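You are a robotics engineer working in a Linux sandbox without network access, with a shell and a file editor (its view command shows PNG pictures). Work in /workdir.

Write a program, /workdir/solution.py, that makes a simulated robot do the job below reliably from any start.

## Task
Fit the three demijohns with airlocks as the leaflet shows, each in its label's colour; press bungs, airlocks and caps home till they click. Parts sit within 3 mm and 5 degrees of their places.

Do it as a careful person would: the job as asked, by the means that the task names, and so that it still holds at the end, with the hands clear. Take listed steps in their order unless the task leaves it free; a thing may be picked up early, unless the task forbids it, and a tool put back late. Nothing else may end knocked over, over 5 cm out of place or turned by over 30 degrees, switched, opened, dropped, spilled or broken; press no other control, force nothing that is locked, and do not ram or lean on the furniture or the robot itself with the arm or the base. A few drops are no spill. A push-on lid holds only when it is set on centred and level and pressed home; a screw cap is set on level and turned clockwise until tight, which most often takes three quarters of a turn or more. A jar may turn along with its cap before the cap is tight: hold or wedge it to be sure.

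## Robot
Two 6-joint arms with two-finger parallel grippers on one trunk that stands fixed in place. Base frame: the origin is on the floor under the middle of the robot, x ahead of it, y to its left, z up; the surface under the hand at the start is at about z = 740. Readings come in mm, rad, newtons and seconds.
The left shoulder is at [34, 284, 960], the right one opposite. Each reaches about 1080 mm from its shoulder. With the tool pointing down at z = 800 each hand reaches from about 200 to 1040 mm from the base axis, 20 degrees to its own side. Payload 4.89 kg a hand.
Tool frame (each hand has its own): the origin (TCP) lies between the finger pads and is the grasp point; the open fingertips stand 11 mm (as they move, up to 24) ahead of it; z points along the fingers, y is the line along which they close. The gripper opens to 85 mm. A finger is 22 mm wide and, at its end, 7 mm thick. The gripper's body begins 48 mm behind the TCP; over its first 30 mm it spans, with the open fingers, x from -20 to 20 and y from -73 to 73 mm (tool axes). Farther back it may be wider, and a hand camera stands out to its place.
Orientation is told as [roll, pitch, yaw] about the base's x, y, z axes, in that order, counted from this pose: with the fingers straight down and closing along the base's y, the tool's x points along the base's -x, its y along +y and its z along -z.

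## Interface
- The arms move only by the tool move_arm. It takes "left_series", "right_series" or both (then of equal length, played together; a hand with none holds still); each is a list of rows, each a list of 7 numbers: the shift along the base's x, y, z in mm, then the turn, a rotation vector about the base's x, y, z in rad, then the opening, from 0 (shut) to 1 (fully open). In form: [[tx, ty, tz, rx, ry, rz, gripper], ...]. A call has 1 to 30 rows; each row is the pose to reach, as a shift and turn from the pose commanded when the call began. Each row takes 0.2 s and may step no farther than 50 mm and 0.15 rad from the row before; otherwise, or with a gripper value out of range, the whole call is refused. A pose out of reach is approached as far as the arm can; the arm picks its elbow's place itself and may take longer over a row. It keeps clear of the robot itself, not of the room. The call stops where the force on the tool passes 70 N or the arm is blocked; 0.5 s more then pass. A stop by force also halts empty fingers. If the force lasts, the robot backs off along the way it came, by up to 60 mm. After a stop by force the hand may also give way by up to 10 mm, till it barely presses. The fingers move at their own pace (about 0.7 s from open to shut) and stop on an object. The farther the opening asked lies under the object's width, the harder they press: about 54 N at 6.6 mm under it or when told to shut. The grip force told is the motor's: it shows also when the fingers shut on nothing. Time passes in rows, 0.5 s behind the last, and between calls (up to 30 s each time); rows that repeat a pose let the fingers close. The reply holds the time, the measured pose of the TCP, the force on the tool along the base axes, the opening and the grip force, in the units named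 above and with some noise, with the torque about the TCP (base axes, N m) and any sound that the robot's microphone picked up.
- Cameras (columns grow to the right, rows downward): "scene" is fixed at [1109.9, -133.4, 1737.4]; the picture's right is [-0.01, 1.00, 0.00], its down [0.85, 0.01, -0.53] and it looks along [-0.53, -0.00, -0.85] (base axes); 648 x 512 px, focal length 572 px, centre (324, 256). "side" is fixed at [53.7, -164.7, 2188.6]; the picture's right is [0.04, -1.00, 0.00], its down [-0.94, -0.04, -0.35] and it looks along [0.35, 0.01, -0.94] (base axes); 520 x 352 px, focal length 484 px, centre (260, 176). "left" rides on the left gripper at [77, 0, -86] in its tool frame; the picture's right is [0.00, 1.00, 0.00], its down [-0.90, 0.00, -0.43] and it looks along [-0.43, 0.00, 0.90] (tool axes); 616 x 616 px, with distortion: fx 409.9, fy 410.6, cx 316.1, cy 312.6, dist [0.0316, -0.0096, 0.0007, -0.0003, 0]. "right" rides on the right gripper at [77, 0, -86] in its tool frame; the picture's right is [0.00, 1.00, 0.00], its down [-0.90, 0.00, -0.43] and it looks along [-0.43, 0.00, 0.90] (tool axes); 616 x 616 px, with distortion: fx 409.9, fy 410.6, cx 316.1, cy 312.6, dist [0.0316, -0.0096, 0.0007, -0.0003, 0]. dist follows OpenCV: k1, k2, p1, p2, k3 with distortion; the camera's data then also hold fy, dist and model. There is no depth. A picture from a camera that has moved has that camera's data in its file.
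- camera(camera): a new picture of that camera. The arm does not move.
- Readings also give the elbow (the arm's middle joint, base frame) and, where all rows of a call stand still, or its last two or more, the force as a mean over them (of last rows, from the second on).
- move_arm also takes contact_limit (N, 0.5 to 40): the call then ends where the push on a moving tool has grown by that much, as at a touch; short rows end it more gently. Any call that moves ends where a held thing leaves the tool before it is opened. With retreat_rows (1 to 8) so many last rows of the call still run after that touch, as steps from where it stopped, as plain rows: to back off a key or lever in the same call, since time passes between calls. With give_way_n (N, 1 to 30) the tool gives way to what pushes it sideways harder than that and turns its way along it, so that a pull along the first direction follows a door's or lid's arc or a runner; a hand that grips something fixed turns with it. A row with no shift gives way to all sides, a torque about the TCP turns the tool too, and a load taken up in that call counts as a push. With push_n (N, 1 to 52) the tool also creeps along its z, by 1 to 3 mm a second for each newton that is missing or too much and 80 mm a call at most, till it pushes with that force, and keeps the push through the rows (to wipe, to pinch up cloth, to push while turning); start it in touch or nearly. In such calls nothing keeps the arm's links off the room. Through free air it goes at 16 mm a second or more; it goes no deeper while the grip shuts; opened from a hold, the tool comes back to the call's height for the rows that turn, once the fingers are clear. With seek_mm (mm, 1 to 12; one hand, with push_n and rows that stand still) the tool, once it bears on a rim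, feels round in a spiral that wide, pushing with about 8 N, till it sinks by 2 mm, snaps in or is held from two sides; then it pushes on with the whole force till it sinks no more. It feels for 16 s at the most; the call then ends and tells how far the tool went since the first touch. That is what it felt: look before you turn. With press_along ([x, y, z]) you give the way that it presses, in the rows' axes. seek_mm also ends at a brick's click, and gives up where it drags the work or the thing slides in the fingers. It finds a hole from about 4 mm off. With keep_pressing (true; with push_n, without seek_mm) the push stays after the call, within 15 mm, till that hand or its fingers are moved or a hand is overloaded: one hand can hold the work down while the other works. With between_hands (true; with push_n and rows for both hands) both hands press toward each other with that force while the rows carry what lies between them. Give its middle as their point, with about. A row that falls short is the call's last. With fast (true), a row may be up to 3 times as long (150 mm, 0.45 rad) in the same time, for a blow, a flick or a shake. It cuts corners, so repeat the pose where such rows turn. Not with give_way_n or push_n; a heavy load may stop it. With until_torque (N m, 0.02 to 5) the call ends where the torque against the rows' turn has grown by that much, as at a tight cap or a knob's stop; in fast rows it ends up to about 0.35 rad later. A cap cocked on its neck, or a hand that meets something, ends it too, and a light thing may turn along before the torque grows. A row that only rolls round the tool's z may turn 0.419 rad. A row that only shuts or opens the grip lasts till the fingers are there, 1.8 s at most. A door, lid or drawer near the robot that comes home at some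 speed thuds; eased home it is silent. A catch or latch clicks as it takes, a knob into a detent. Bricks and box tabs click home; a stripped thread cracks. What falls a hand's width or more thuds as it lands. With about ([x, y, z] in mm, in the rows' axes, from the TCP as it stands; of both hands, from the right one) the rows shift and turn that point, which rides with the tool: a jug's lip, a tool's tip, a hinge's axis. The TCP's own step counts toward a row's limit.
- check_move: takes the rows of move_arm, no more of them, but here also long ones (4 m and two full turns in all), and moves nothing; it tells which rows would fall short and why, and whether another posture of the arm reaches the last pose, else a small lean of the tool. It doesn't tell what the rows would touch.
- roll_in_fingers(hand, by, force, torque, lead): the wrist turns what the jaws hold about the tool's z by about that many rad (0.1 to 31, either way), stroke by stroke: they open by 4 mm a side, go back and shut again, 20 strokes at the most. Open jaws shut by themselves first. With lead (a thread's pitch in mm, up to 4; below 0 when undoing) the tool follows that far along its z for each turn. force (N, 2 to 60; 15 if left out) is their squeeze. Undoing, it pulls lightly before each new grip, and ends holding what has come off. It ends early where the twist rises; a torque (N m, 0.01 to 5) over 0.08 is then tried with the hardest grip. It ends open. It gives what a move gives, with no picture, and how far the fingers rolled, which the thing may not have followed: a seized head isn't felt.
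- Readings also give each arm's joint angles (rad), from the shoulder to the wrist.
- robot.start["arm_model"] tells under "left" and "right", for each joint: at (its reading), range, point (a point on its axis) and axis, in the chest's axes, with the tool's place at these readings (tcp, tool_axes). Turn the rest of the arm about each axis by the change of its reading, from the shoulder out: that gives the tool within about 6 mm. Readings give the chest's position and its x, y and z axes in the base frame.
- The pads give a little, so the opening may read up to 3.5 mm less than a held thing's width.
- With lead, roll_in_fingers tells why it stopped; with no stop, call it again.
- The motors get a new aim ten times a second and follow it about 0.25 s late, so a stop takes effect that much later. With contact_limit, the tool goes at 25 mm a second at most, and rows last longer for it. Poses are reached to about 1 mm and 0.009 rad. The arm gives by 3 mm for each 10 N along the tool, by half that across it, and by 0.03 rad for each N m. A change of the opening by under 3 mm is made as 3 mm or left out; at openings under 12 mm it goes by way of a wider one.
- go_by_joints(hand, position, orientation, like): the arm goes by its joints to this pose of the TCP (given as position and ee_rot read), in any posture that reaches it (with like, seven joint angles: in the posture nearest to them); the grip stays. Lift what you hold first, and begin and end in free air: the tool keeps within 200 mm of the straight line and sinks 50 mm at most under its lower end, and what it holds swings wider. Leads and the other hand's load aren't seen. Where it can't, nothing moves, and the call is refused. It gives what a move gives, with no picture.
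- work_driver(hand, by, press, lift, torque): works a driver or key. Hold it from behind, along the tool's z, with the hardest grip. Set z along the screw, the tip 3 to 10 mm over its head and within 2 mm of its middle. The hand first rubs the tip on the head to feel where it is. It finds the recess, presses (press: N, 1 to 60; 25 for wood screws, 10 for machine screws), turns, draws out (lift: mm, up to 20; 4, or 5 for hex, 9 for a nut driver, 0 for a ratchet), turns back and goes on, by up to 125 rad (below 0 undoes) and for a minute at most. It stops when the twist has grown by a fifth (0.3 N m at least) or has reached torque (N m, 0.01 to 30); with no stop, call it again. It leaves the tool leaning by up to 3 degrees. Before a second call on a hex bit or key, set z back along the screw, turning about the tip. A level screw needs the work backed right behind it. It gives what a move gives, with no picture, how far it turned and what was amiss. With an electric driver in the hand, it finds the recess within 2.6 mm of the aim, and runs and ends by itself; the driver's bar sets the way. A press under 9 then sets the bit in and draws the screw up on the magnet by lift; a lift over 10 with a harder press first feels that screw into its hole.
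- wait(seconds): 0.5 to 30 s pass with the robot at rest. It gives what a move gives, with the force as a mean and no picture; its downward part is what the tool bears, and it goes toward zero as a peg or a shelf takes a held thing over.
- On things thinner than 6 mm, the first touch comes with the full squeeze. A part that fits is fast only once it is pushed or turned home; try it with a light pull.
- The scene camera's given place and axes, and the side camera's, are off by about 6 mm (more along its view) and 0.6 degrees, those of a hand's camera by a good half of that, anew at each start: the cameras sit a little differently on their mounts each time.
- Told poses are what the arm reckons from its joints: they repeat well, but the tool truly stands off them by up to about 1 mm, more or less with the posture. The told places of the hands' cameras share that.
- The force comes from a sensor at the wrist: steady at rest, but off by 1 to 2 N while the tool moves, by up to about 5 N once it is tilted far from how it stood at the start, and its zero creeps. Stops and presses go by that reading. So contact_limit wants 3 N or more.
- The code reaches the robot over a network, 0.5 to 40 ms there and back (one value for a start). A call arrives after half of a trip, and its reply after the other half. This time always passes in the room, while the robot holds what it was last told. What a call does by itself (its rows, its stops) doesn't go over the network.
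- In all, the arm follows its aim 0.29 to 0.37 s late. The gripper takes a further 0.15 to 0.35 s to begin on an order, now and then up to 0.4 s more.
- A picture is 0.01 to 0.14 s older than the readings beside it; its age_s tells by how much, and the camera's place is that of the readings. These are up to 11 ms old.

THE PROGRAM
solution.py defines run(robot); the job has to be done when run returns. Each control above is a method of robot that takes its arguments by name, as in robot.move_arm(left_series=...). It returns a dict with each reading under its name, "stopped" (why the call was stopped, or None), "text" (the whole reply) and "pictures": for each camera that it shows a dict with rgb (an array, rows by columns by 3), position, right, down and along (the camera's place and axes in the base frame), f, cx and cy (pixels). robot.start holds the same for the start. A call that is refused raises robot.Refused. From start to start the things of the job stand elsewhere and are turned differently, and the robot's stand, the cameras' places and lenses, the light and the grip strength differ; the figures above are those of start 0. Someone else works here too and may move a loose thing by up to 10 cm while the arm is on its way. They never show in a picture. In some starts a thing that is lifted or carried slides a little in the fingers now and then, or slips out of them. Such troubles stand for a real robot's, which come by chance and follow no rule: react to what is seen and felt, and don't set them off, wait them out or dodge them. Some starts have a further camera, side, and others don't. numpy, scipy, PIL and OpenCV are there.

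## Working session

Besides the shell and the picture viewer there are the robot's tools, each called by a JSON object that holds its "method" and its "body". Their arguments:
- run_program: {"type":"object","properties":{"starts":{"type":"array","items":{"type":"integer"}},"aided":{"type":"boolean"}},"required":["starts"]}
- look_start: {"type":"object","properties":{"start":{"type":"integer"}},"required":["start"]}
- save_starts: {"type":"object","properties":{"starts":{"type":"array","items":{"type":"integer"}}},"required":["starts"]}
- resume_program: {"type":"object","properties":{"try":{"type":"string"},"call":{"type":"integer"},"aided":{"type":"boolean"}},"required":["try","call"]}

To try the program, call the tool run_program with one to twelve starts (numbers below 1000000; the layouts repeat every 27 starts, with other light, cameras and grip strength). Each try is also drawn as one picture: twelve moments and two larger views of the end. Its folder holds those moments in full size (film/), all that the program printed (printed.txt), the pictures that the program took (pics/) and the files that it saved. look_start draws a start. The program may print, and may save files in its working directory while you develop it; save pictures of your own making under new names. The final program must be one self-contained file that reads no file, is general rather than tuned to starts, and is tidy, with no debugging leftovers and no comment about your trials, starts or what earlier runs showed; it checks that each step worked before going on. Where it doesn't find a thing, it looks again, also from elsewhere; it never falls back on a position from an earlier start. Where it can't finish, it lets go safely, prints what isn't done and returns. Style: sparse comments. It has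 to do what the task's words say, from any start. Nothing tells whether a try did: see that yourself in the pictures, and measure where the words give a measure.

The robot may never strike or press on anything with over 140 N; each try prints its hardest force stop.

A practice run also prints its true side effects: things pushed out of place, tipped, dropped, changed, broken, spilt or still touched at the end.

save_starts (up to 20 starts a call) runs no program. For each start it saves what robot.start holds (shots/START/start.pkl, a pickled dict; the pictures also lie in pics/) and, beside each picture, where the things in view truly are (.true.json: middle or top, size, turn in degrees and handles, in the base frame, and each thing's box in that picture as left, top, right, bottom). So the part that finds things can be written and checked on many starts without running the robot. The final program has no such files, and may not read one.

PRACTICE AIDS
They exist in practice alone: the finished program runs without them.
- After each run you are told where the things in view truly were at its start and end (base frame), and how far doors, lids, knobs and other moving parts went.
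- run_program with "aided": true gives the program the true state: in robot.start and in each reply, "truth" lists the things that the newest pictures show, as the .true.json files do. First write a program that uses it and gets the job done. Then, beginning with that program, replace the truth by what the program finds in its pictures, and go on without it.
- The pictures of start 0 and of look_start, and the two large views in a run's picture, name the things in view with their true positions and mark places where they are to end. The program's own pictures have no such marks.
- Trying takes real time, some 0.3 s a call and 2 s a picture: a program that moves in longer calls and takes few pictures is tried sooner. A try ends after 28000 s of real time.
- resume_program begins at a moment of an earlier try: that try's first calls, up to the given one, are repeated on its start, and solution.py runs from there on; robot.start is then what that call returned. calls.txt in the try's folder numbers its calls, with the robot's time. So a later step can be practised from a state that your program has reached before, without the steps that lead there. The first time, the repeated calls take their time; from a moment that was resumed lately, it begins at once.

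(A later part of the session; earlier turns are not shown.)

```bash
cd /workdir && cat tmp/byname.py && ls runs/034_start162 runs/034_start162/pics | tail -60 && head -c 1500 runs/034_start156/calls.txt
```

```text
import sys,glob,os,cv2,numpy as np
r,s=sys.argv[1].split(':'); d="/workdir/runs/%03d_start%s"%(int(r),s)
sz=int(os.environ.get('SZ',400)); L=[]
for n in sys.argv[2:]:
    f=glob.glob(f'{d}/pics/{int(n):03d}_*.png')[0]
    im=cv2.resize(cv2.imread(f),(sz,sz),interpolation=cv2.INTER_AREA); cv2.putText(im,os.path.basename(f)[:-4],(5,20),0,.7,(0,255,0),2); L.append(im)
c=min(len(L),int(os.environ.get('COLS',4)))
while len(L)%c: L.append(L[0]*0)
cv2.imwrite(os.environ.get('OUT','/workdir/tmp/a.jpg'),np.vstack([np.hstack(L[i:i+c]) for i in range(0,len(L),c)]),[1,90])
314_right.json
314_right.png
318_right.json
318_right.png
323_right.json
323_right.png
326_right.json
326_right.png
333_right.json
333_right.png
335_right.json
335_right.png
339_right.json
339_right.png
344_right.json
344_right.png
347_right.json
347_right.png
352_right.json
352_right.png
354_right.json
354_right.png
357_right.json
357_right.png
363_right.json
363_right.png
366_right.json
366_right.png
371_right.json
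371_right.png
373_right.json
373_right.png
376_right.json
376_right.png
381_right.json
381_right.png
384_right.json
384_right.png
394_right.json
394_right.png
397_right.json
397_right.png
402_right.json
402_right.png
405_right.json
405_right.png
417_right.json
417_right.png
420_right.json
420_right.png
425_right.json
425_right.png
428_right.json
428_right.png
437_right.json
437_right.png
440_right.json
440_right.png
443_right.json
443_right.png
1 4.9 s move_arm
2 8.2 s move_arm
3 13.6 s move_arm
4 13.6 s camera
5 18.6 s move_arm
6 18.6 s camera
7 22.5 s move_arm
8 22.5 s camera
9 26.3 s move_arm
10 26.4 s camera
11 34.3 s move_arm
12 34.3 s camera
13 39.2 s move_arm
14 39.2 s camera
15 46.1 s move_arm
16 46.1 s camera
17 51.2 s move_arm
18 54.9 s move_arm
19 55.0 s camera
20 59.8 s move_arm
21 62.7 s move_arm
22 62.7 s camera
23 68.5 s move_arm
24 68.6 s camera
25 72.5 s move_arm
26 72.5 s camera
27 75.9 s move_arm
28 76.0 s camera
29 79.3 s move_arm
30 79.3 s camera
31 84.3 s move_arm
32 87.0 s move_arm
33 91.6 s move_arm
34 94.5 s move_arm
35 94.5 s camera
36 97.9 s move_arm
37 97.9 s camera
38 102.5 s move_arm
39 102.5 s camera
40 108.0 s move_arm
41 108.0 s camera
42 137.3 s move_arm
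43 143.2 s move_arm
44 143.2 s camera
45 145.1 s move_arm
46 150.1 s move_arm
47 150.1 s camera
48 151.7 s move_arm
49 153.0 s move_arm
50 154.5 s move_arm
51 158.5 s move_arm
52 158.5 s camera
53 160.1 s move_arm
54 162.8 s move_arm
55 162.8 s camera
56 164.0 s move_arm
57 167.2 s move_arm
58 168.5 s move_arm
59 169.8 s move_arm
60 171.3 s move_arm
61 171.3 s camera
62 174.6 s move_arm
63 174.6 s camera
64 176.9 s move_arm
65 185.4 s move_arm
66 185.5 s camera
67 187.1 s move_arm
68 188.4 s move_arm
69 190.7 s move_arm
70 192.8 s move_arm
71 192.9 s camera
72 196.2 s move_arm
73 198.9 s move_arm
74 199.0 s camera
75 200.2 s move_arm
76 201.3 s move_arm
77 204.3 s move_arm
78 205.6 s move_arm
79 206.9 s move_arm
80 208.2 s move_arm
```

View /workdir/runs/034_start156/film.png

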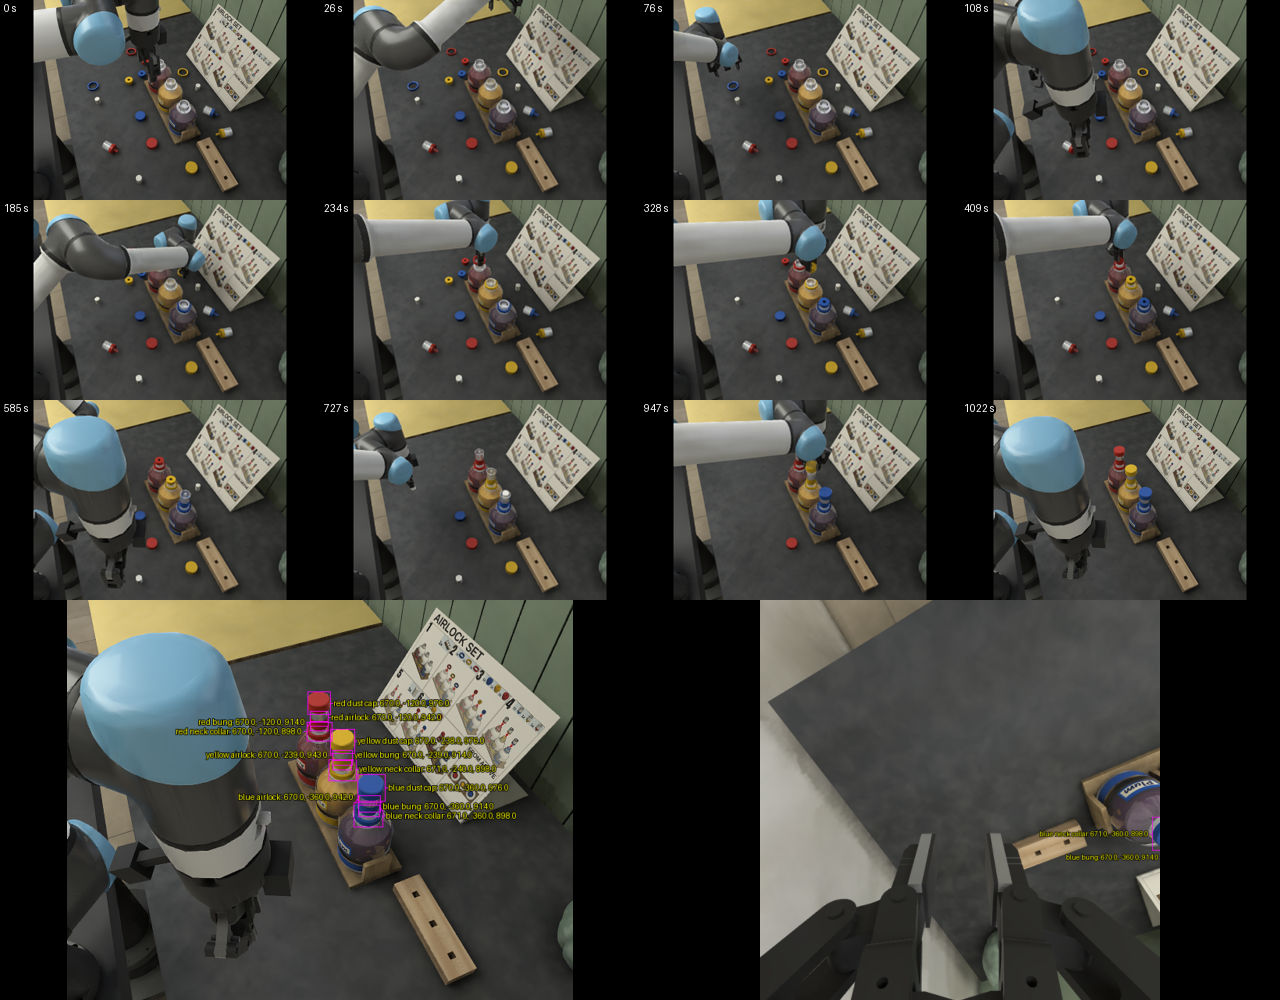

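```bash
cd /workdir && ls runs/034_start162/pics/*.png | sed 's/.*\///' | tr '\n' ' ' | tail -c 700; echo; SZ=320 COLS=5 python tmp/byname.py 34:162 295 299 305 308 314 318 323 326 333 335 339 344 347 352 354 2>&1 | tail -1
```

```text
.png 203_left.png 206_left.png 212_left.png 215_left.png 224_left.png 236_right.png 240_right.png 245_right.png 247_right.png 250_right.png 253_right.png 266_right.png 269_right.png 276_right.png 279_right.png 282_right.png 293_right.png 296_right.png 301_right.png 305_right.png 314_right.png 318_right.png 323_right.png 326_right.png 333_right.png 335_right.png 339_right.png 344_right.png 347_right.png 352_right.png 354_right.png 357_right.png 363_right.png 366_right.png 371_right.png 373_right.png 376_right.png 381_right.png 384_right.png 394_right.png 397_right.png 402_right.png 405_right.png 417_right.png 420_right.png 425_right.png 428_right.png 437_right.png 440_right.png 443_right.png 
IndexError: list index out of range
```

```bash
cd /workdir && SZ=300 COLS=5 python tmp/byname.py 34:162 314 318 323 326 333 335 339 344 347 352 354 357 363 366 371 373 376 381 384 443
```

```text
(no output)
```

View /workdir/tmp/a.jpg

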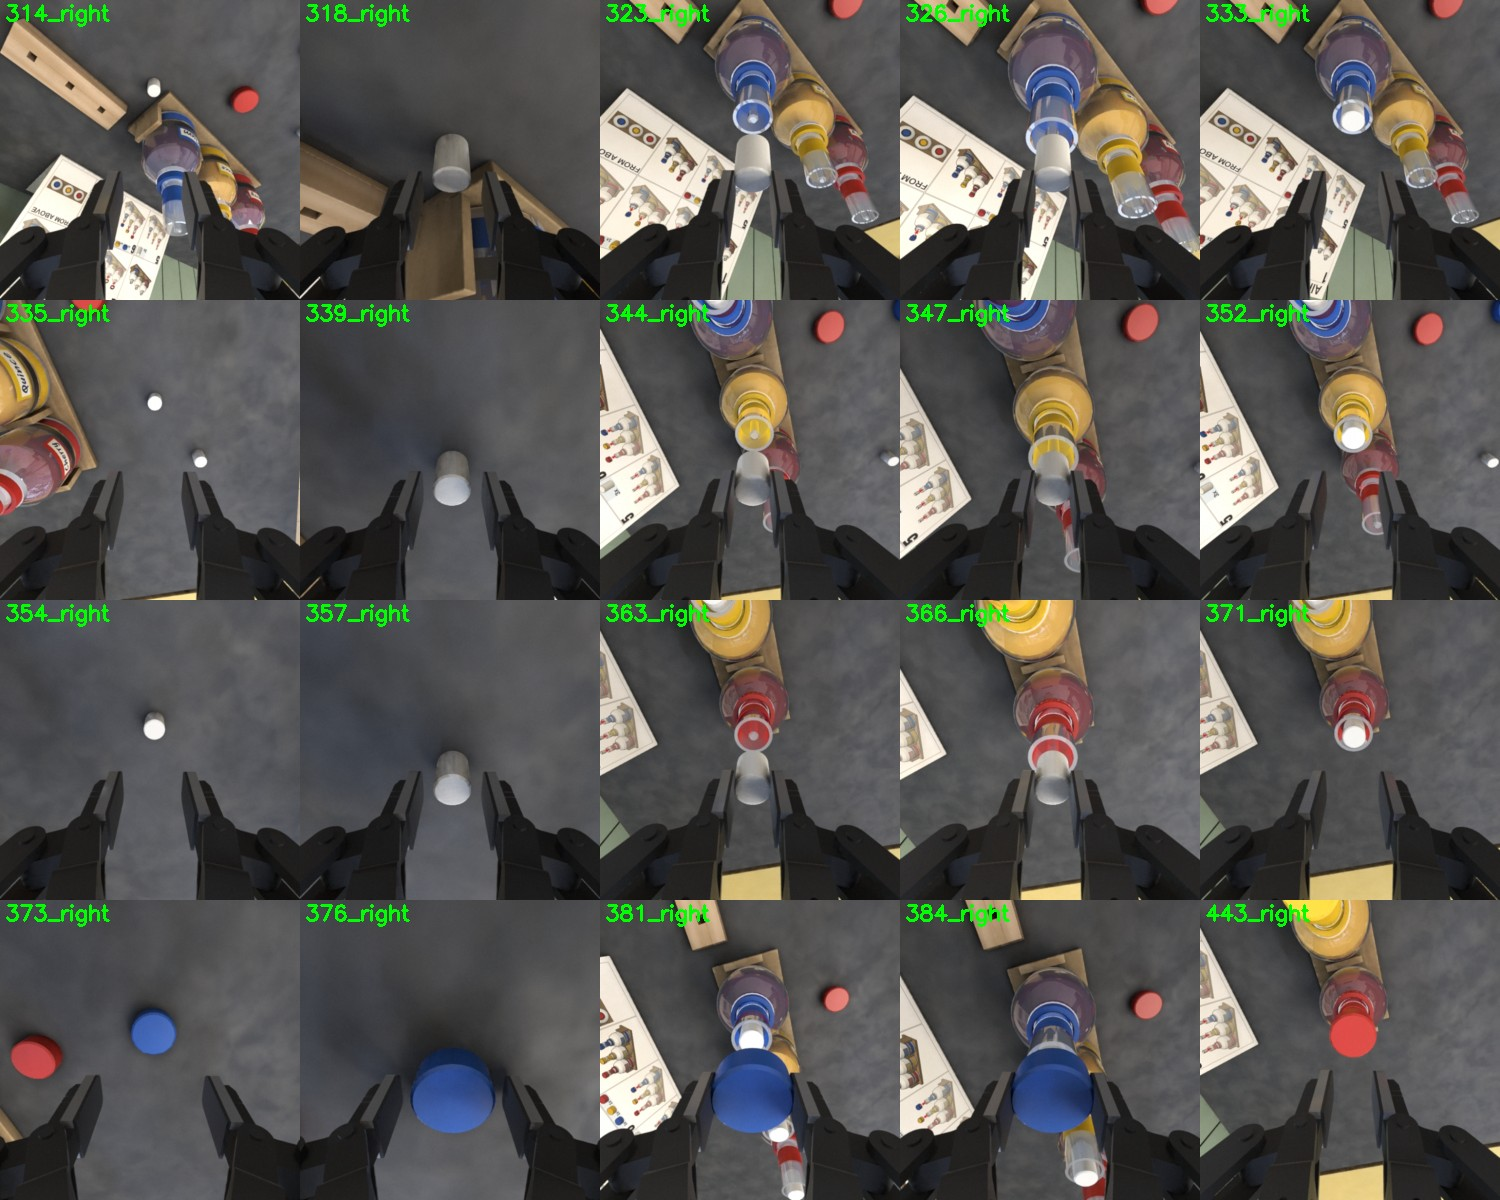

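{"method": "run_program", "body": {"starts": [164,165,166,167,168,169,170,171,172,173,174,175]}}

```text
start 164: the program ran to its end; ended at 1824 s after 724 calls; force stops 0; side effects: none; picture: runs/035_start164/film.png
truly, at the start (base frame, mm): red neck collar middle [661.0, 281.0, 746.0], turned 144.0 degrees; bell float middle [472.0, 280.0, 755.0], turned -160.0 degrees; yellow neck collar middle [726.0, 128.0, 746.0], turned 101.0 degrees; bell float middle [481.0, -263.0, 755.0], turned -39.0 degrees; blue neck collar middle [536.0, -56.0, 746.0], turned 138.0 degrees; bell float middle [776.0, -54.0, 755.0], turned -180.0 degrees; red bung middle [778.0, 7.0, 754.0], turned 168.0 degrees; red airlock middle [864.0, -415.0, 759.0], turned 98.0 degrees; red dust cap middle [475.0, -402.0, 750.0], turned 153.0 degrees; yellow bung middle [527.0, 167.0, 754.0], turned -53.0 degrees; yellow airlock middle [554.0, -266.0, 759.0], turned -87.0 degrees; yellow dust cap middle [561.0, -479.0, 750.0], turned 129.0 degrees; blue bung middle [598.0, 138.0, 754.0], turned 50.0 degrees; blue airlock middle [644.0, -665.0, 759.0], turned 78.0 degrees; blue dust cap middle [545.0, -170.0, 750.0], turned 135.0 degrees; demijohn stand middle [670.0, -140.0, 827.0], turned -90.0 degrees
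truly, at the end (base frame, mm): red neck collar middle [670.0, -20.0, 898.0], turned 145.0 degrees; bell float middle [670.0, -142.0, 964.0], turned -157.0 degrees; yellow neck collar middle [671.0, -140.0, 898.0], turned 101.0 degrees; bell float middle [670.0, -260.0, 964.0], turned -39.0 degrees; blue neck collar middle [670.0, -260.0, 898.0], turned 138.0 degrees; bell float middle [671.0, -19.0, 964.0], turned 78.0 degrees; red bung middle [670.0, -20.0, 914.0], turned 166.0 degrees; red airlock middle [670.0, -20.0, 942.0], turned -165.0 degrees; red dust cap middle [670.0, -20.0, 976.0], turned 153.0 degrees; yellow bung middle [670.0, -140.0, 914.0], turned -51.0 degrees; yellow airlock middle [670.0, -140.0, 942.0], turned -145.0 degrees; yellow dust cap middle [670.0, -140.0, 976.0], turned 131.0 degrees; blue bung middle [670.0, -260.0, 914.0], turned -119.0 degrees; blue airlock middle [670.0, -260.0, 942.0], turned 169.0 degrees; blue dust cap middle [670.0, -260.0, 976.0], turned 135.0 degrees
Trying again: the blue bung is not in the fingers
Trying again: the white float is not in the fingers
Trying again: something is in the way of the white float
Trying again: something is in the way of the white float
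Trying again: the white float is not between the fingers
Trying again: the white float is not between the fingers
Trying again: the white float is not between the fingers
Trying again: the white float had to be pushed aside
All three demijohns are fitted.

start 165: the program ran to its end; ended at 929 s after 416 calls; force stops 0; side effects: none; picture: runs/035_start165/film.png
truly, at the start (base frame, mm): red neck collar middle [787.0, 89.0, 746.0], turned -26.0 degrees; bell float middle [610.0, -229.0, 755.0], turned -95.0 degrees; yellow neck collar middle [935.0, 4.0, 746.0], turned -136.0 degrees; bell float middle [553.0, -58.0, 755.0], turned -160.0 degrees; blue neck collar middle [630.0, -42.0, 746.0], turned -1.0 degrees; bell float middle [882.0, -268.0, 755.0], turned 156.0 degrees; red bung middle [649.0, 202.0, 754.0], turned -59.0 degrees; red airlock middle [514.0, -327.0, 759.0], turned -172.0 degrees; red dust cap middle [575.0, -627.0, 750.0], turned -77.0 degrees; yellow bung middle [617.0, 137.0, 754.0], turned 9.0 degrees; yellow airlock middle [873.0, -717.0, 759.0], turned 90.0 degrees; yellow dust cap middle [883.0, -390.0, 750.0], turned -72.0 degrees; blue bung middle [617.0, 68.0, 754.0], turned 138.0 degrees; blue airlock middle [726.0, -511.0, 759.0], turned -115.0 degrees; blue dust cap middle [605.0, -504.0, 750.0], turned 36.0 degrees; demijohn stand middle [770.0, -240.0, 827.0], turned -90.0 degrees
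truly, at the end (base frame, mm): red neck collar middle [770.0, -119.0, 898.0], turned -131.0 degrees; yellow neck collar middle [770.0, -240.0, 898.0], turned -136.0 degrees; bell float middle [771.0, -120.0, 964.0], turned -159.0 degrees; blue neck collar middle [770.0, -360.0, 898.0], turned -151.0 degrees; bell float middle [770.0, -360.0, 964.0], turned 42.0 degrees; red bung middle [770.0, -120.0, 914.0], turned -60.0 degrees; red airlock middle [770.0, -120.0, 942.0], turned -164.0 degrees; red dust cap middle [770.0, -120.0, 976.0], turned -77.0 degrees; yellow bung middle [770.0, -240.0, 914.0], turned 6.0 degrees; yellow airlock middle [770.0, -240.0, 942.0], turned 169.0 degrees; yellow dust cap middle [770.0, -240.0, 976.0], turned 168.0 degrees; blue bung middle [770.0, -360.0, 914.0], turned 144.0 degrees; blue airlock middle [770.0, -360.0, 942.0], turned -161.0 degrees; blue dust cap middle [770.0, -360.0, 976.0], turned 31.0 degrees
All three demijohns are fitted.

start 166: the program ran to its end; ended at 906 s after 414 calls; force stops 0; side effects: none; picture: runs/035_start166/film.png
truly, at the start (base frame, mm): red neck collar middle [852.0, 143.0, 746.0], turned 131.0 degrees; bell float middle [508.0, 124.0, 755.0], turned 7.0 degrees; yellow neck collar middle [859.0, -59.0, 746.0], turned 157.0 degrees; bell float middle [830.0, 23.0, 755.0], turned 40.0 degrees; blue neck collar middle [720.0, 254.0, 746.0], turned -133.0 degrees; bell float middle [458.0, -346.0, 755.0], turned 58.0 degrees; red bung middle [562.0, 32.0, 754.0], turned 20.0 degrees; red airlock middle [681.0, -484.0, 759.0], turned -17.0 degrees; red dust cap middle [897.0, -216.0, 750.0], turned 116.0 degrees; yellow bung middle [621.0, -67.0, 754.0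], turned 91.0 degrees; yellow airlock middle [589.0, -396.0, 759.0], turned 79.0 degrees; yellow dust cap middle [659.0, -564.0, 750.0], turned 136.0 degrees; blue bung middle [609.0, 270.0, 754.0], turned 3.0 degrees; blue airlock middle [898.0, -330.0, 759.0], turned -177.0 degrees; blue dust cap middle [576.0, -186.0, 750.0], turned 136.0 degrees; demijohn stand middle [720.0, -90.0, 827.0], turned -90.0 degrees
truly, at the end (base frame, mm): red neck collar middle [721.0, 30.0, 898.0], turned 131.0 degrees; bell float middle [720.0, -91.0, 964.0], turned 7.0 degrees; yellow neck collar middle [721.0, -90.0, 898.0], turned 157.0 degrees; bell float middle [720.0, -211.0, 964.0], turned 115.0 degrees; blue neck collar middle [720.0, -211.0, 898.0], turned -133.0 degrees; bell float middle [721.0, 30.0, 964.0], turned 60.0 degrees; red bung middle [720.0, 30.0, 914.0], turned 20.0 degrees; red airlock middle [720.0, 30.0, 942.0], turned -177.0 degrees; red dust cap middle [720.0, 30.0, 976.0], turned 175.0 degrees; yellow bung middle [720.0, -90.0, 914.0], turned 90.0 degrees; yellow airlock middle [720.0, -90.0, 942.0], turned -165.0 degrees; yellow dust cap middle [720.0, -90.0, 976.0], turned -163.0 degrees; blue bung middle [720.0, -210.0, 914.0], turned 2.0 degrees; blue airlock middle [720.0, -210.0, 942.0], turned 165.0 degrees; blue dust cap middle [720.0, -210.0, 976.0], turned 136.0 degrees
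Trying again: no free way for the right hand
All three demijohns are fitted.

start 167: the program ran to its end; ended at 905 s after 397 calls; force stops 0; side effects: none; picture: runs/035_start167/film.png
truly, at the start (base frame, mm): red neck collar middle [580.0, 91.0, 746.0], turned -92.0 degrees; bell float middle [906.0, -250.0, 755.0], turned 24.0 degrees; yellow neck collar middle [887.0, -50.0, 746.0], turned -154.0 degrees; bell float middle [607.0, -113.0, 755.0], turned 129.0 degrees; blue neck collar middle [786.0, 148.0, 746.0], turned 110.0 degrees; bell float middle [679.0, -423.0, 755.0], turned -37.0 degrees; red bung middle [639.0, -55.0, 754.0], turned 48.0 degrees; red airlock middle [936.0, -372.0, 759.0], turned -126.0 degrees; red dust cap middle [521.0, -245.0, 750.0], turned -26.0 degrees; yellow bung middle [784.0, 259.0, 754.0], turned -12.0 degrees; yellow airlock middle [693.0, -507.0, 759.0], turned -127.0 degrees; yellow dust cap middle [1027.0, -394.0, 750.0], turned 35.0 degrees; blue bung middle [661.0, 37.0, 754.0], turned -104.0 degrees; blue airlock middle [645.0, -227.0, 759.0], turned -112.0 degrees; blue dust cap middle [519.0, -328.0, 750.0], turned 146.0 degrees; demijohn stand middle [770.0, -190.0, 827.0], turned -90.0 degrees
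truly, at the end (base frame, mm): red neck collar middle [770.0, -71.0, 898.0], turned -92.0 degrees; bell float middle [771.0, -190.0, 964.0], turned 25.0 degrees; yellow neck collar middle [770.0, -191.0, 898.0], turned 86.0 degrees; bell float middle [771.0, -70.0, 964.0], turned 129.0 degrees; blue neck collar middle [771.0, -310.0, 898.0], turned 5.0 degrees; bell float middle [771.0, -310.0, 964.0], turned -37.0 degrees; red bung middle [770.0, -70.0, 914.0], turned 46.0 degrees; red airlock middle [770.0, -70.0, 942.0], turned -146.0 degrees; red dust cap middle [770.0, -70.0, 976.0], turned -26.0 degrees; yellow bung middle [770.0, -190.0, 914.0], turned -43.0 degrees; yellow airlock middle [770.0, -190.0, 942.0], turned -180.0 degrees; yellow dust cap middle [770.0, -190.0, 976.0], turned 35.0 degrees; blue bung middle [770.0, -310.0, 914.0], turned -105.0 degrees; blue airlock middle [770.0, -310.0, 942.0], turned 180.0 degrees; blue dust cap middle [770.0, -310.0, 976.0], turned 146.0 degrees
All three demijohns are fitted.

start 168: the program ran to its end; ended at 904 s after 416 calls; force stops 0; side effects: none; picture: runs/035_start168/film.png
truly, at the start (base frame, mm): red neck collar middle [711.0, 259.0, 746.0], turned 82.0 degrees; bell float middle [497.0, -52.0, 755.0], turned -180.0 degrees; yellow neck collar middle [810.0, 119.0, 746.0], turned 149.0 degrees; bell float middle [477.0, -238.0, 755.0], turned 176.0 degrees; blue neck collar middle [819.0, 254.0, 746.0], turned 145.0 degrees; bell float middle [554.0, -347.0, 755.0], turned -179.0 degrees; red bung middle [797.0, -37.0, 754.0], turned -161.0 degrees; red airlock middle [523.0, -145.0, 759.0], turned 61.0 degrees; red dust cap middle [442.0, -95.0, 750.0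], turned 5.0 degrees; yellow bung middle [466.0, 88.0, 754.0], turned 140.0 degrees; yellow airlock middle [460.0, -485.0, 759.0], turned -65.0 degrees; yellow dust cap middle [622.0, -279.0, 750.0], turned 58.0 degrees; blue bung middle [530.0, 209.0, 754.0], turned -92.0 degrees; blue airlock middle [805.0, -319.0, 759.0], turned -57.0 degrees; blue dust cap middle [604.0, -436.0, 750.0], turned 76.0 degrees; demijohn stand middle [670.0, -40.0, 827.0], turned -90.0 degrees
truly, at the end (base frame, mm): red neck collar middle [671.0, 79.0, 898.0], turned 81.0 degrees; bell float middle [670.0, -160.0, 964.0], turned -180.0 degrees; yellow neck collar middle [671.0, -40.0, 898.0], turned 149.0 degrees; bell float middle [670.0, -40.0, 964.0], turned 177.0 degrees; blue neck collar middle [670.0, -161.0, 898.0], turned 145.0 degrees; red bung middle [670.0, 80.0, 914.0], turned -162.0 degrees; red airlock middle [670.0, 80.0, 942.0], turned 165.0 degrees; red dust cap middle [670.0, 80.0, 976.0], turned 5.0 degrees; yellow bung middle [670.0, -40.0, 914.0], turned 137.0 degrees; yellow airlock middle [670.0, -40.0, 942.0], turned -163.0 degrees; yellow dust cap middle [670.0, -40.0, 976.0], turned 58.0 degrees; blue bung middle [670.0, -160.0, 914.0], turned -92.0 degrees; blue airlock middle [670.0, -160.0, 942.0], turned -177.0 degrees; blue dust cap middle [670.0, -160.0, 976.0], turned 77.0 degrees
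Trying again: the blue bung is not between the fingers
All three demijohns are fitted.

start 169: the program ran to its end; ended at 868 s after 401 calls; force stops 0; side effects: none; picture: runs/035_start169/film.png
truly, at the start (base frame, mm): red neck collar middle [658.0, 228.0, 746.0], turned 70.0 degrees; bell float middle [512.0, -263.0, 755.0], turned 148.0 degrees; yellow neck collar middle [789.0, -152.0, 746.0], turned 84.0 degrees; bell float middle [781.0, -91.0, 755.0], turned -89.0 degrees; blue neck collar middle [778.0, 134.0, 746.0], turned -137.0 degrees; bell float middle [605.0, -520.0, 755.0], turned 94.0 degrees; red bung middle [571.0, 68.0, 754.0], turned -42.0 degrees; red airlock middle [402.0, -262.0, 759.0], turned -89.0 degrees; red dust cap middle [553.0, -365.0, 750.0], turned 78.0 degrees; yellow bung middle [833.0, 8.0, 754.0], turned -30.0 degrees; yellow airlock middle [619.0, -647.0, 759.0], turned 50.0 degrees; yellow dust cap middle [806.0, -345.0, 750.0], turned 61.0 degrees; blue bung middle [585.0, -18.0, 754.0], turned 97.0 degrees; blue airlock middle [650.0, -754.0, 759.0], turned -49.0 degrees; blue dust cap middle [419.0, -155.0, 750.0], turned -96.0 degrees; demijohn stand middle [670.0, -240.0, 827.0], turned -90.0 degrees
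truly, at the end (base frame, mm): red neck collar middle [670.0, -120.0, 898.0], turned 70.0 degrees; bell float middle [671.0, -240.0, 964.0], turned 148.0 degrees; yellow neck collar middle [670.0, -240.0, 898.0], turned 84.0 degrees; bell float middle [668.0, -120.0, 964.0], turned -89.0 degrees; blue neck collar middle [670.0, -361.0, 898.0], turned -136.0 degrees; red bung middle [670.0, -120.0, 914.0], turned -43.0 degrees; red airlock middle [670.0, -120.0, 942.0], turned -165.0 degrees; red dust cap middle [670.0, -120.0, 976.0], turned 78.0 degrees; yellow bung middle [670.0, -240.0, 914.0], turned -26.0 degrees; yellow airlock middle [670.0, -240.0, 942.0], turned 76.0 degrees; yellow dust cap middle [670.0, -240.0, 976.0], turned 60.0 degrees; blue bung middle [670.0, -360.0, 914.0], turned 98.0 degrees; blue airlock middle [670.0, -360.0, 942.0], turned 180.0 degrees; blue dust cap middle [670.0, -360.0, 976.0], turned -95.0 degrees
Trying again: the yellow airlock is not in the fingers
All three demijohns are fitted.

start 170: the program ran to its end; ended at 1026 s after 458 calls; force stops 0; side effects: none; picture: runs/035_start170/film.png
truly, at the start (base frame, mm): red neck collar middle [589.0, 121.0, 746.0], turned -179.0 degrees; bell float middle [890.0, 94.0, 755.0], turned -102.0 degrees; yellow neck collar middle [932.0, -65.0, 746.0], turned -59.0 degrees; bell float middle [781.0, -413.0, 755.0], turned -57.0 degrees; blue neck collar middle [958.0, 126.0, 746.0], turned -94.0 degrees; bell float middle [725.0, -457.0, 755.0], turned -167.0 degrees; red bung middle [849.0, 183.0, 754.0], turned -10.0 degrees; red airlock middle [976.0, -396.0, 759.0], turned 19.0 degrees; red dust cap middle [963.0, -183.0, 750.0], turned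 96.0 degrees; yellow bung middle [726.0, 112.0, 754.0], turned -75.0 degrees; yellow airlock middle [550.0, -393.0, 759.0], turned -42.0 degrees; yellow dust cap middle [723.0, -563.0, 750.0], turned 5.0 degrees; blue bung middle [633.0, -169.0, 754.0], turned -40.0 degrees; blue airlock middle [972.0, -270.0, 759.0], turned -10.0 degrees; blue dust cap middle [656.0, -368.0, 750.0], turned -176.0 degrees; demijohn stand middle [820.0, -140.0, 827.0], turned -90.0 degrees
truly, at the end (base frame, mm): red neck collar middle [820.0, -20.0, 898.0], turned -179.0 degrees; bell float middle [821.0, -138.0, 964.0], turned -101.0 degrees; yellow neck collar middle [821.0, -140.0, 898.0], turned 81.0 degrees; bell float middle [821.0, -260.0, 964.0], turned -57.0 degrees; blue neck collar middle [820.0, -260.0, 898.0], turned -93.0 degrees; bell float middle [820.0, -20.0, 964.0], turned -166.0 degrees; red bung middle [820.0, -20.0, 914.0], turned -9.0 degrees; red airlock middle [820.0, -20.0, 942.0], turned -164.0 degrees; red dust cap middle [820.0, -20.0, 976.0], turned 96.0 degrees; yellow bung middle [820.0, -140.0, 914.0], turned -75.0 degrees; yellow airlock middle [820.0, -139.0, 943.0], turned -163.0 degrees; yellow dust cap middle [821.0, -138.0, 976.0], turned 4.0 degrees; blue bung middle [820.0, -260.0, 914.0], turned -41.0 degrees; blue airlock middle [820.0, -260.0, 942.0], turned 168.0 degrees; blue dust cap middle [820.0, -260.0, 976.0], turned -178.0 degrees
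All three demijohns are fitted.

start 171: the program ran to its end; ended at 811 s after 388 calls; force stops 0; side effects: none; picture: runs/035_start171/film.png
truly, at the start (base frame, mm): red neck collar middle [484.0, 288.0, 746.0], turned 28.0 degrees; bell float middle [387.0, 22.0, 755.0], turned 62.0 degrees; yellow neck collar middle [713.0, 133.0, 746.0], turned -167.0 degrees; bell float middle [790.0, -94.0, 755.0], turned -155.0 degrees; blue neck collar middle [580.0, 294.0, 746.0], turned 34.0 degrees; bell float middle [477.0, -198.0, 755.0], turned 75.0 degrees; red bung middle [539.0, -182.0, 754.0], turned 160.0 degrees; red airlock middle [538.0, -407.0, 759.0], turned 137.0 degrees; red dust cap middle [779.0, -275.0, 750.0], turned 133.0 degrees; yellow bung middle [453.0, -33.0, 754.0], turned -38.0 degrees; yellow airlock middle [471.0, -536.0, 759.0], turned -145.0 degrees; yellow dust cap middle [398.0, -315.0, 750.0], turned 94.0 degrees; blue bung middle [550.0, -97.0, 754.0], turned -159.0 degrees; blue airlock middle [824.0, -442.0, 759.0], turned 17.0 degrees; blue dust cap middle [544.0, -297.0, 750.0], turned -11.0 degrees; demijohn stand middle [670.0, -140.0, 827.0], turned -90.0 degrees
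truly, at the end (base frame, mm): red neck collar middle [670.0, -20.0, 898.0], turned 28.0 degrees; bell float middle [670.0, -19.0, 964.0], turned 63.0 degrees; yellow neck collar middle [670.0, -140.0, 898.0], turned -166.0 degrees; bell float middle [670.0, -259.0, 964.0], turned -157.0 degrees; blue neck collar middle [671.0, -260.0, 898.0], turned 34.0 degrees; bell float middle [670.0, -140.0, 964.0], turned 74.0 degrees; red bung middle [670.0, -20.0, 914.0], turned 162.0 degrees; red airlock middle [670.0, -20.0, 942.0], turned -165.0 degrees; red dust cap middle [670.0, -20.0, 976.0], turned -3.0 degrees; yellow bung middle [670.0, -140.0, 914.0], turned -39.0 degrees; yellow airlock middle [670.0, -140.0, 942.0], turned -164.0 degrees; yellow dust cap middle [670.0, -140.0, 976.0], turned 94.0 degrees; blue bung middle [670.0, -260.0, 914.0], turned -161.0 degrees; blue airlock middle [670.0, -260.0, 942.0], turned 180.0 degrees; blue dust cap middle [670.0, -260.0, 976.0], turned -15.0 degrees
All three demijohns are fitted.

start 172: the program ran to its end; ended at 783 s after 385 calls; force stops 0; side effects: none; picture: runs/035_start172/film.png
truly, at the start (base frame, mm): red neck collar middle [668.0, 52.0, 746.0], turned 138.0 degrees; bell float middle [565.0, -95.0, 755.0], turned -58.0 degrees; yellow neck collar middle [763.0, 142.0, 746.0], turned -173.0 degrees; bell float middle [409.0, -192.0, 755.0], turned -73.0 degrees; blue neck collar middle [536.0, -184.0, 746.0], turned -13.0 degrees; bell float middle [822.0, -182.0, 755.0], turned 152.0 degrees; red bung middle [558.0, -43.0, 754.0], turned -177.0 degrees; red airlock middle [794.0, -437.0, 759.0], turned 72.0 degrees; red dust cap middle [322.0, -419.0, 750.0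], turned -64.0 degrees; yellow bung middle [459.0, 174.0, 754.0], turned 21.0 degrees; yellow airlock middle [418.0, -629.0, 759.0], turned -85.0 degrees; yellow dust cap middle [474.0, -336.0, 750.0], turned -67.0 degrees; blue bung middle [430.0, -12.0, 754.0], turned -152.0 degrees; blue airlock middle [560.0, -696.0, 759.0], turned 13.0 degrees; blue dust cap middle [494.0, -455.0, 750.0], turned -24.0 degrees; demijohn stand middle [670.0, -240.0, 827.0], turned -90.0 degrees
truly, at the end (base frame, mm): red neck collar middle [670.0, -120.0, 898.0], turned 138.0 degrees; bell float middle [670.0, -240.0, 964.0], turned -58.0 degrees; yellow neck collar middle [671.0, -240.0, 898.0], turned -172.0 degrees; bell float middle [670.0, -120.0, 964.0], turned -72.0 degrees; blue neck collar middle [670.0, -360.0, 898.0], turned -14.0 degrees; bell float middle [671.0, -360.0, 964.0], turned 153.0 degrees; red bung middle [670.0, -120.0, 914.0], turned -178.0 degrees; red airlock middle [670.0, -120.0, 942.0], turned 167.0 degrees; red dust cap middle [670.0, -120.0, 976.0], turned 41.0 degrees; yellow bung middle [670.0, -240.0, 914.0], turned 20.0 degrees; yellow airlock middle [670.0, -240.0, 942.0], turned 179.0 degrees; yellow dust cap middle [670.0, -240.0, 976.0], turned -68.0 degrees; blue bung middle [670.0, -360.0, 914.0], turned -152.0 degrees; blue airlock middle [670.0, -360.0, 942.0], turned -178.0 degrees; blue dust cap middle [670.0, -360.0, 976.0], turned -24.0 degrees
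All three demijohns are fitted.

start 173: the program ran to its end; ended at 994 s after 447 calls; force stops 0; side effects: none; picture: runs/035_start173/film.png
truly, at the start (base frame, mm): red neck collar middle [548.0, -95.0, 746.0], turned -80.0 degrees; bell float middle [849.0, -65.0, 755.0], turned -47.0 degrees; yellow neck collar middle [740.0, 88.0, 746.0], turned -100.0 degrees; bell float middle [853.0, -171.0, 755.0], turned 140.0 degrees; blue neck collar middle [797.0, 12.0, 746.0], turned 176.0 degrees; bell float middle [666.0, -577.0, 755.0], turned -140.0 degrees; red bung middle [383.0, -29.0, 754.0], turned -174.0 degrees; red airlock middle [869.0, -269.0, 759.0], turned -157.0 degrees; red dust cap middle [574.0, -501.0, 750.0], turned -52.0 degrees; yellow bung middle [824.0, 125.0, 754.0], turned -10.0 degrees; yellow airlock middle [889.0, -380.0, 759.0], turned 123.0 degrees; yellow dust cap middle [551.0, -597.0, 750.0], turned 165.0 degrees; blue bung middle [515.0, -256.0, 754.0], turned -48.0 degrees; blue airlock middle [685.0, -480.0, 759.0], turned -174.0 degrees; blue dust cap middle [547.0, -377.0, 750.0], turned -81.0 degrees; demijohn stand middle [720.0, -240.0, 827.0], turned -90.0 degrees
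truly, at the end (base frame, mm): red neck collar middle [720.0, -120.0, 898.0], turned -80.0 degrees; bell float middle [720.0, -120.0, 964.0], turned -49.0 degrees; yellow neck collar middle [720.0, -240.0, 898.0], turned -99.0 degrees; bell float middle [720.0, -240.0, 964.0], turned 140.0 degrees; blue neck collar middle [721.0, -360.0, 898.0], turned 176.0 degrees; bell float middle [720.0, -361.0, 964.0], turned -139.0 degrees; red bung middle [720.0, -120.0, 914.0], turned -60.0 degrees; red airlock middle [720.0, -120.0, 942.0], turned -165.0 degrees; red dust cap middle [720.0, -120.0, 976.0], turned -59.0 degrees; yellow bung middle [720.0, -240.0, 914.0], turned 21.0 degrees; yellow airlock middle [720.0, -240.0, 942.0], turned -177.0 degrees; yellow dust cap middle [720.0, -240.0, 976.0], turned 165.0 degrees; blue bung middle [720.0, -360.0, 914.0], turned -48.0 degrees; blue airlock middle [720.0, -361.0, 942.0], turned 164.0 degrees; blue dust cap middle [720.0, -361.0, 976.0], turned -81.0 degrees
Trying again: the yellow bung is not in the fingers
Trying again: the red bung is not in the fingers
All three demijohns are fitted.

start 174: the program ran to its end; ended at 964 s after 426 calls; force stops 0; side effects: none; picture: runs/035_start174/film.png
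truly, at the start (base frame, mm): red neck collar middle [572.0, -139.0, 746.0], turned -164.0 degrees; bell float middle [897.0, -222.0, 755.0], turned -63.0 degrees; yellow neck collar middle [738.0, 206.0, 746.0], turned -93.0 degrees; bell float middle [597.0, -231.0, 755.0], turned -27.0 degrees; blue neck collar middle [606.0, 203.0, 746.0], turned 51.0 degrees; bell float middle [892.0, -73.0, 755.0], turned -91.0 degrees; red bung middle [547.0, 8.0, 754.0], turned -65.0 degrees; red airlock middle [934.0, -438.0, 759.0], turned 110.0 degrees; red dust cap middle [617.0, -474.0, 750.0], turned -68.0 degrees; yellow bung middle [438.0, 33.0, 754.0], turned -115.0 degrees; yellow airlock middle [475.0, -412.0, 759.0], turned -168.0 degrees; yellow dust cap middle [740.0, -424.0, 750.0], turned 177.0 degrees; blue bung middle [936.0, 153.0, 754.0], turned -166.0 degrees; blue airlock middle [667.0, -635.0, 759.0], turned 162.0 degrees; blue dust cap middle [529.0, -308.0, 750.0], turned -169.0 degrees
truly, at the end (base frame, mm): red neck collar middle [770.0, -20.0, 898.0], turned -163.0 degrees; bell float middle [770.0, -261.0, 964.0], turned -63.0 degrees; yellow neck collar middle [771.0, -140.0, 898.0], turned -92.0 degrees; bell float middle [770.0, -20.0, 964.0], turned -24.0 degrees; blue neck collar middle [770.0, -260.0, 898.0], turned 51.0 degrees; bell float middle [771.0, -139.0, 964.0], turned -91.0 degrees; red bung middle [770.0, -20.0, 914.0], turned -65.0 degrees; red airlock middle [770.0, -20.0, 942.0], turned 180.0 degrees; red dust cap middle [770.0, -20.0, 976.0], turned -62.0 degrees; yellow bung middle [770.0, -140.0, 914.0], turned -114.0 degrees; yellow airlock middle [770.0, -140.0, 942.0], turned -169.0 degrees; yellow dust cap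 middle [770.0, -140.0, 976.0], turned 178.0 degrees; blue bung middle [770.0, -260.0, 914.0], turned 175.0 degrees; blue airlock middle [770.0, -260.0, 942.0], turned -162.0 degrees; blue dust cap middle [770.0, -261.0, 976.0], turned -169.0 degrees
Trying again: the blue airlock is not in the fingers
Trying again: the red cap is not in the fingers
All three demijohns are fitted.

start 175: the program ran to its end; ended at 929 s after 411 calls; force stops 0; side effects: none; picture: runs/035_start175/film.png
truly, at the start (base frame, mm): red neck collar middle [580.0, 24.0, 746.0], turned -62.0 degrees; bell float middle [860.0, -180.0, 755.0], turned -71.0 degrees; yellow neck collar middle [972.0, 118.0, 746.0], turned -87.0 degrees; bell float middle [606.0, -245.0, 755.0], turned -49.0 degrees; blue neck collar middle [598.0, 228.0, 746.0], turned 64.0 degrees; bell float middle [636.0, -369.0, 755.0], turned 108.0 degrees; red bung middle [558.0, 333.0, 754.0], turned -114.0 degrees; red airlock middle [709.0, -360.0, 759.0], turned -72.0 degrees; red dust cap middle [459.0, -396.0, 750.0], turned -64.0 degrees; yellow bung middle [838.0, 1.0, 754.0], turned -171.0 degrees; yellow airlock middle [636.0, -510.0, 759.0], turned -70.0 degrees; yellow dust cap middle [847.0, -282.0, 750.0], turned -98.0 degrees; blue bung middle [537.0, -134.0, 754.0], turned 168.0 degrees; blue airlock middle [859.0, -109.0, 759.0], turned 110.0 degrees; blue dust cap middle [448.0, -210.0, 750.0], turned -99.0 degrees; demijohn stand middle [720.0, -90.0, 827.0], turned -90.0 degrees
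truly, at the end (base frame, mm): red neck collar middle [720.0, 30.0, 898.0], turned -62.0 degrees; yellow neck collar middle [720.0, -91.0, 898.0], turned -87.0 degrees; bell float middle [720.0, -210.0, 964.0], turned -49.0 degrees; blue neck collar middle [720.0, -210.0, 898.0], turned -42.0 degrees; bell float middle [721.0, 30.0, 964.0], turned -179.0 degrees; red bung middle [720.0, 30.0, 914.0], turned -113.0 degrees; red airlock middle [720.0, 30.0, 942.0], turned 178.0 degrees; red dust cap middle [720.0, 30.0, 976.0], turned -64.0 degrees; yellow bung middle [720.0, -90.0, 914.0], turned -169.0 degrees; yellow airlock middle [721.0, -90.0, 942.0], turned -169.0 degrees; yellow dust cap middle [721.0, -90.0, 976.0], turned -98.0 degrees; blue bung middle [720.0, -210.0, 914.0], turned 169.0 degrees; blue airlock middle [720.0, -210.0, 942.0], turned 166.0 degrees; blue dust cap middle [720.0, -210.0, 976.0], turned -99.0 degrees
All three demijohns are fitted.
```

```bash
cd /workdir && cmp solution.py old/solution_final_run34.py && echo same && cat > tmp/tail4.py <<'E'
import sys,glob,os,cv2,numpy as np
for s in (165,168,169,175):
    fs=sorted(glob.glob(f'/workdir/runs/035_start{s}/pics/*.png'),key=lambda f:int(os.path.basename(f).split('_')[0]))[-21:]
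    L=[]
    for f in fs:
        im=cv2.resize(cv2.imread(f),(220,220),interpolation=cv2.INTER_AREA); cv2.putText(im,f'{s}:'+os.path.basename(f)[:3],(5,16),0,.5,(0,255,0),2); L.append(im)
    cv2.imwrite(f'/workdir/tmp/t{s}.jpg',np.vstack([np.hstack(L[i:i+7]) for i in range(0,21,7)]),[1,90])
for n,p in (('ta',(165,168)),('tb',(169,175))):
    cv2.imwrite(f'/workdir/tmp/{n}.jpg',np.vstack([cv2.imread(f'/workdir/tmp/t{s}.jpg') for s in p]),[1,90])
E
python tmp/tail4.py; grep -h . runs/03[45]_start*/printed.txt | sort | uniq -c; grep -l 'not in the fingers' runs/03[45]_start*/printed.txt
```

```text
same
     24 All three demijohns are fitted.
      1 Trying again: no free way for the right hand
      2 Trying again: something is in the way of the white float
      1 Trying again: the blue airlock is not in the fingers
      1 Trying again: the blue bung is not between the fingers
      1 Trying again: the blue bung is not in the fingers
      2 Trying again: the blue cap is not in the fingers
      1 Trying again: the blue collar is not between the fingers
      1 Trying again: the red bung is not in the fingers
      1 Trying again: the red cap is not in the fingers
      1 Trying again: the red collar is not between the fingers
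      1 Trying again: the white float had to be pushed aside
      4 Trying again: the white float is not between the fingers
      2 Trying again: the white float is not in the fingers
      2 Trying again: the yellow airlock is not in the fingers
      1 Trying again: the yellow bung is not in the fingers
      1 Trying again: there is no free grasp of the yellow airlock
runs/034_start156/printed.txt
runs/034_start163/printed.txt
runs/035_start164/printed.txt
runs/035_start169/printed.txt
runs/035_start173/printed.txt
runs/035_start174/printed.txt
```

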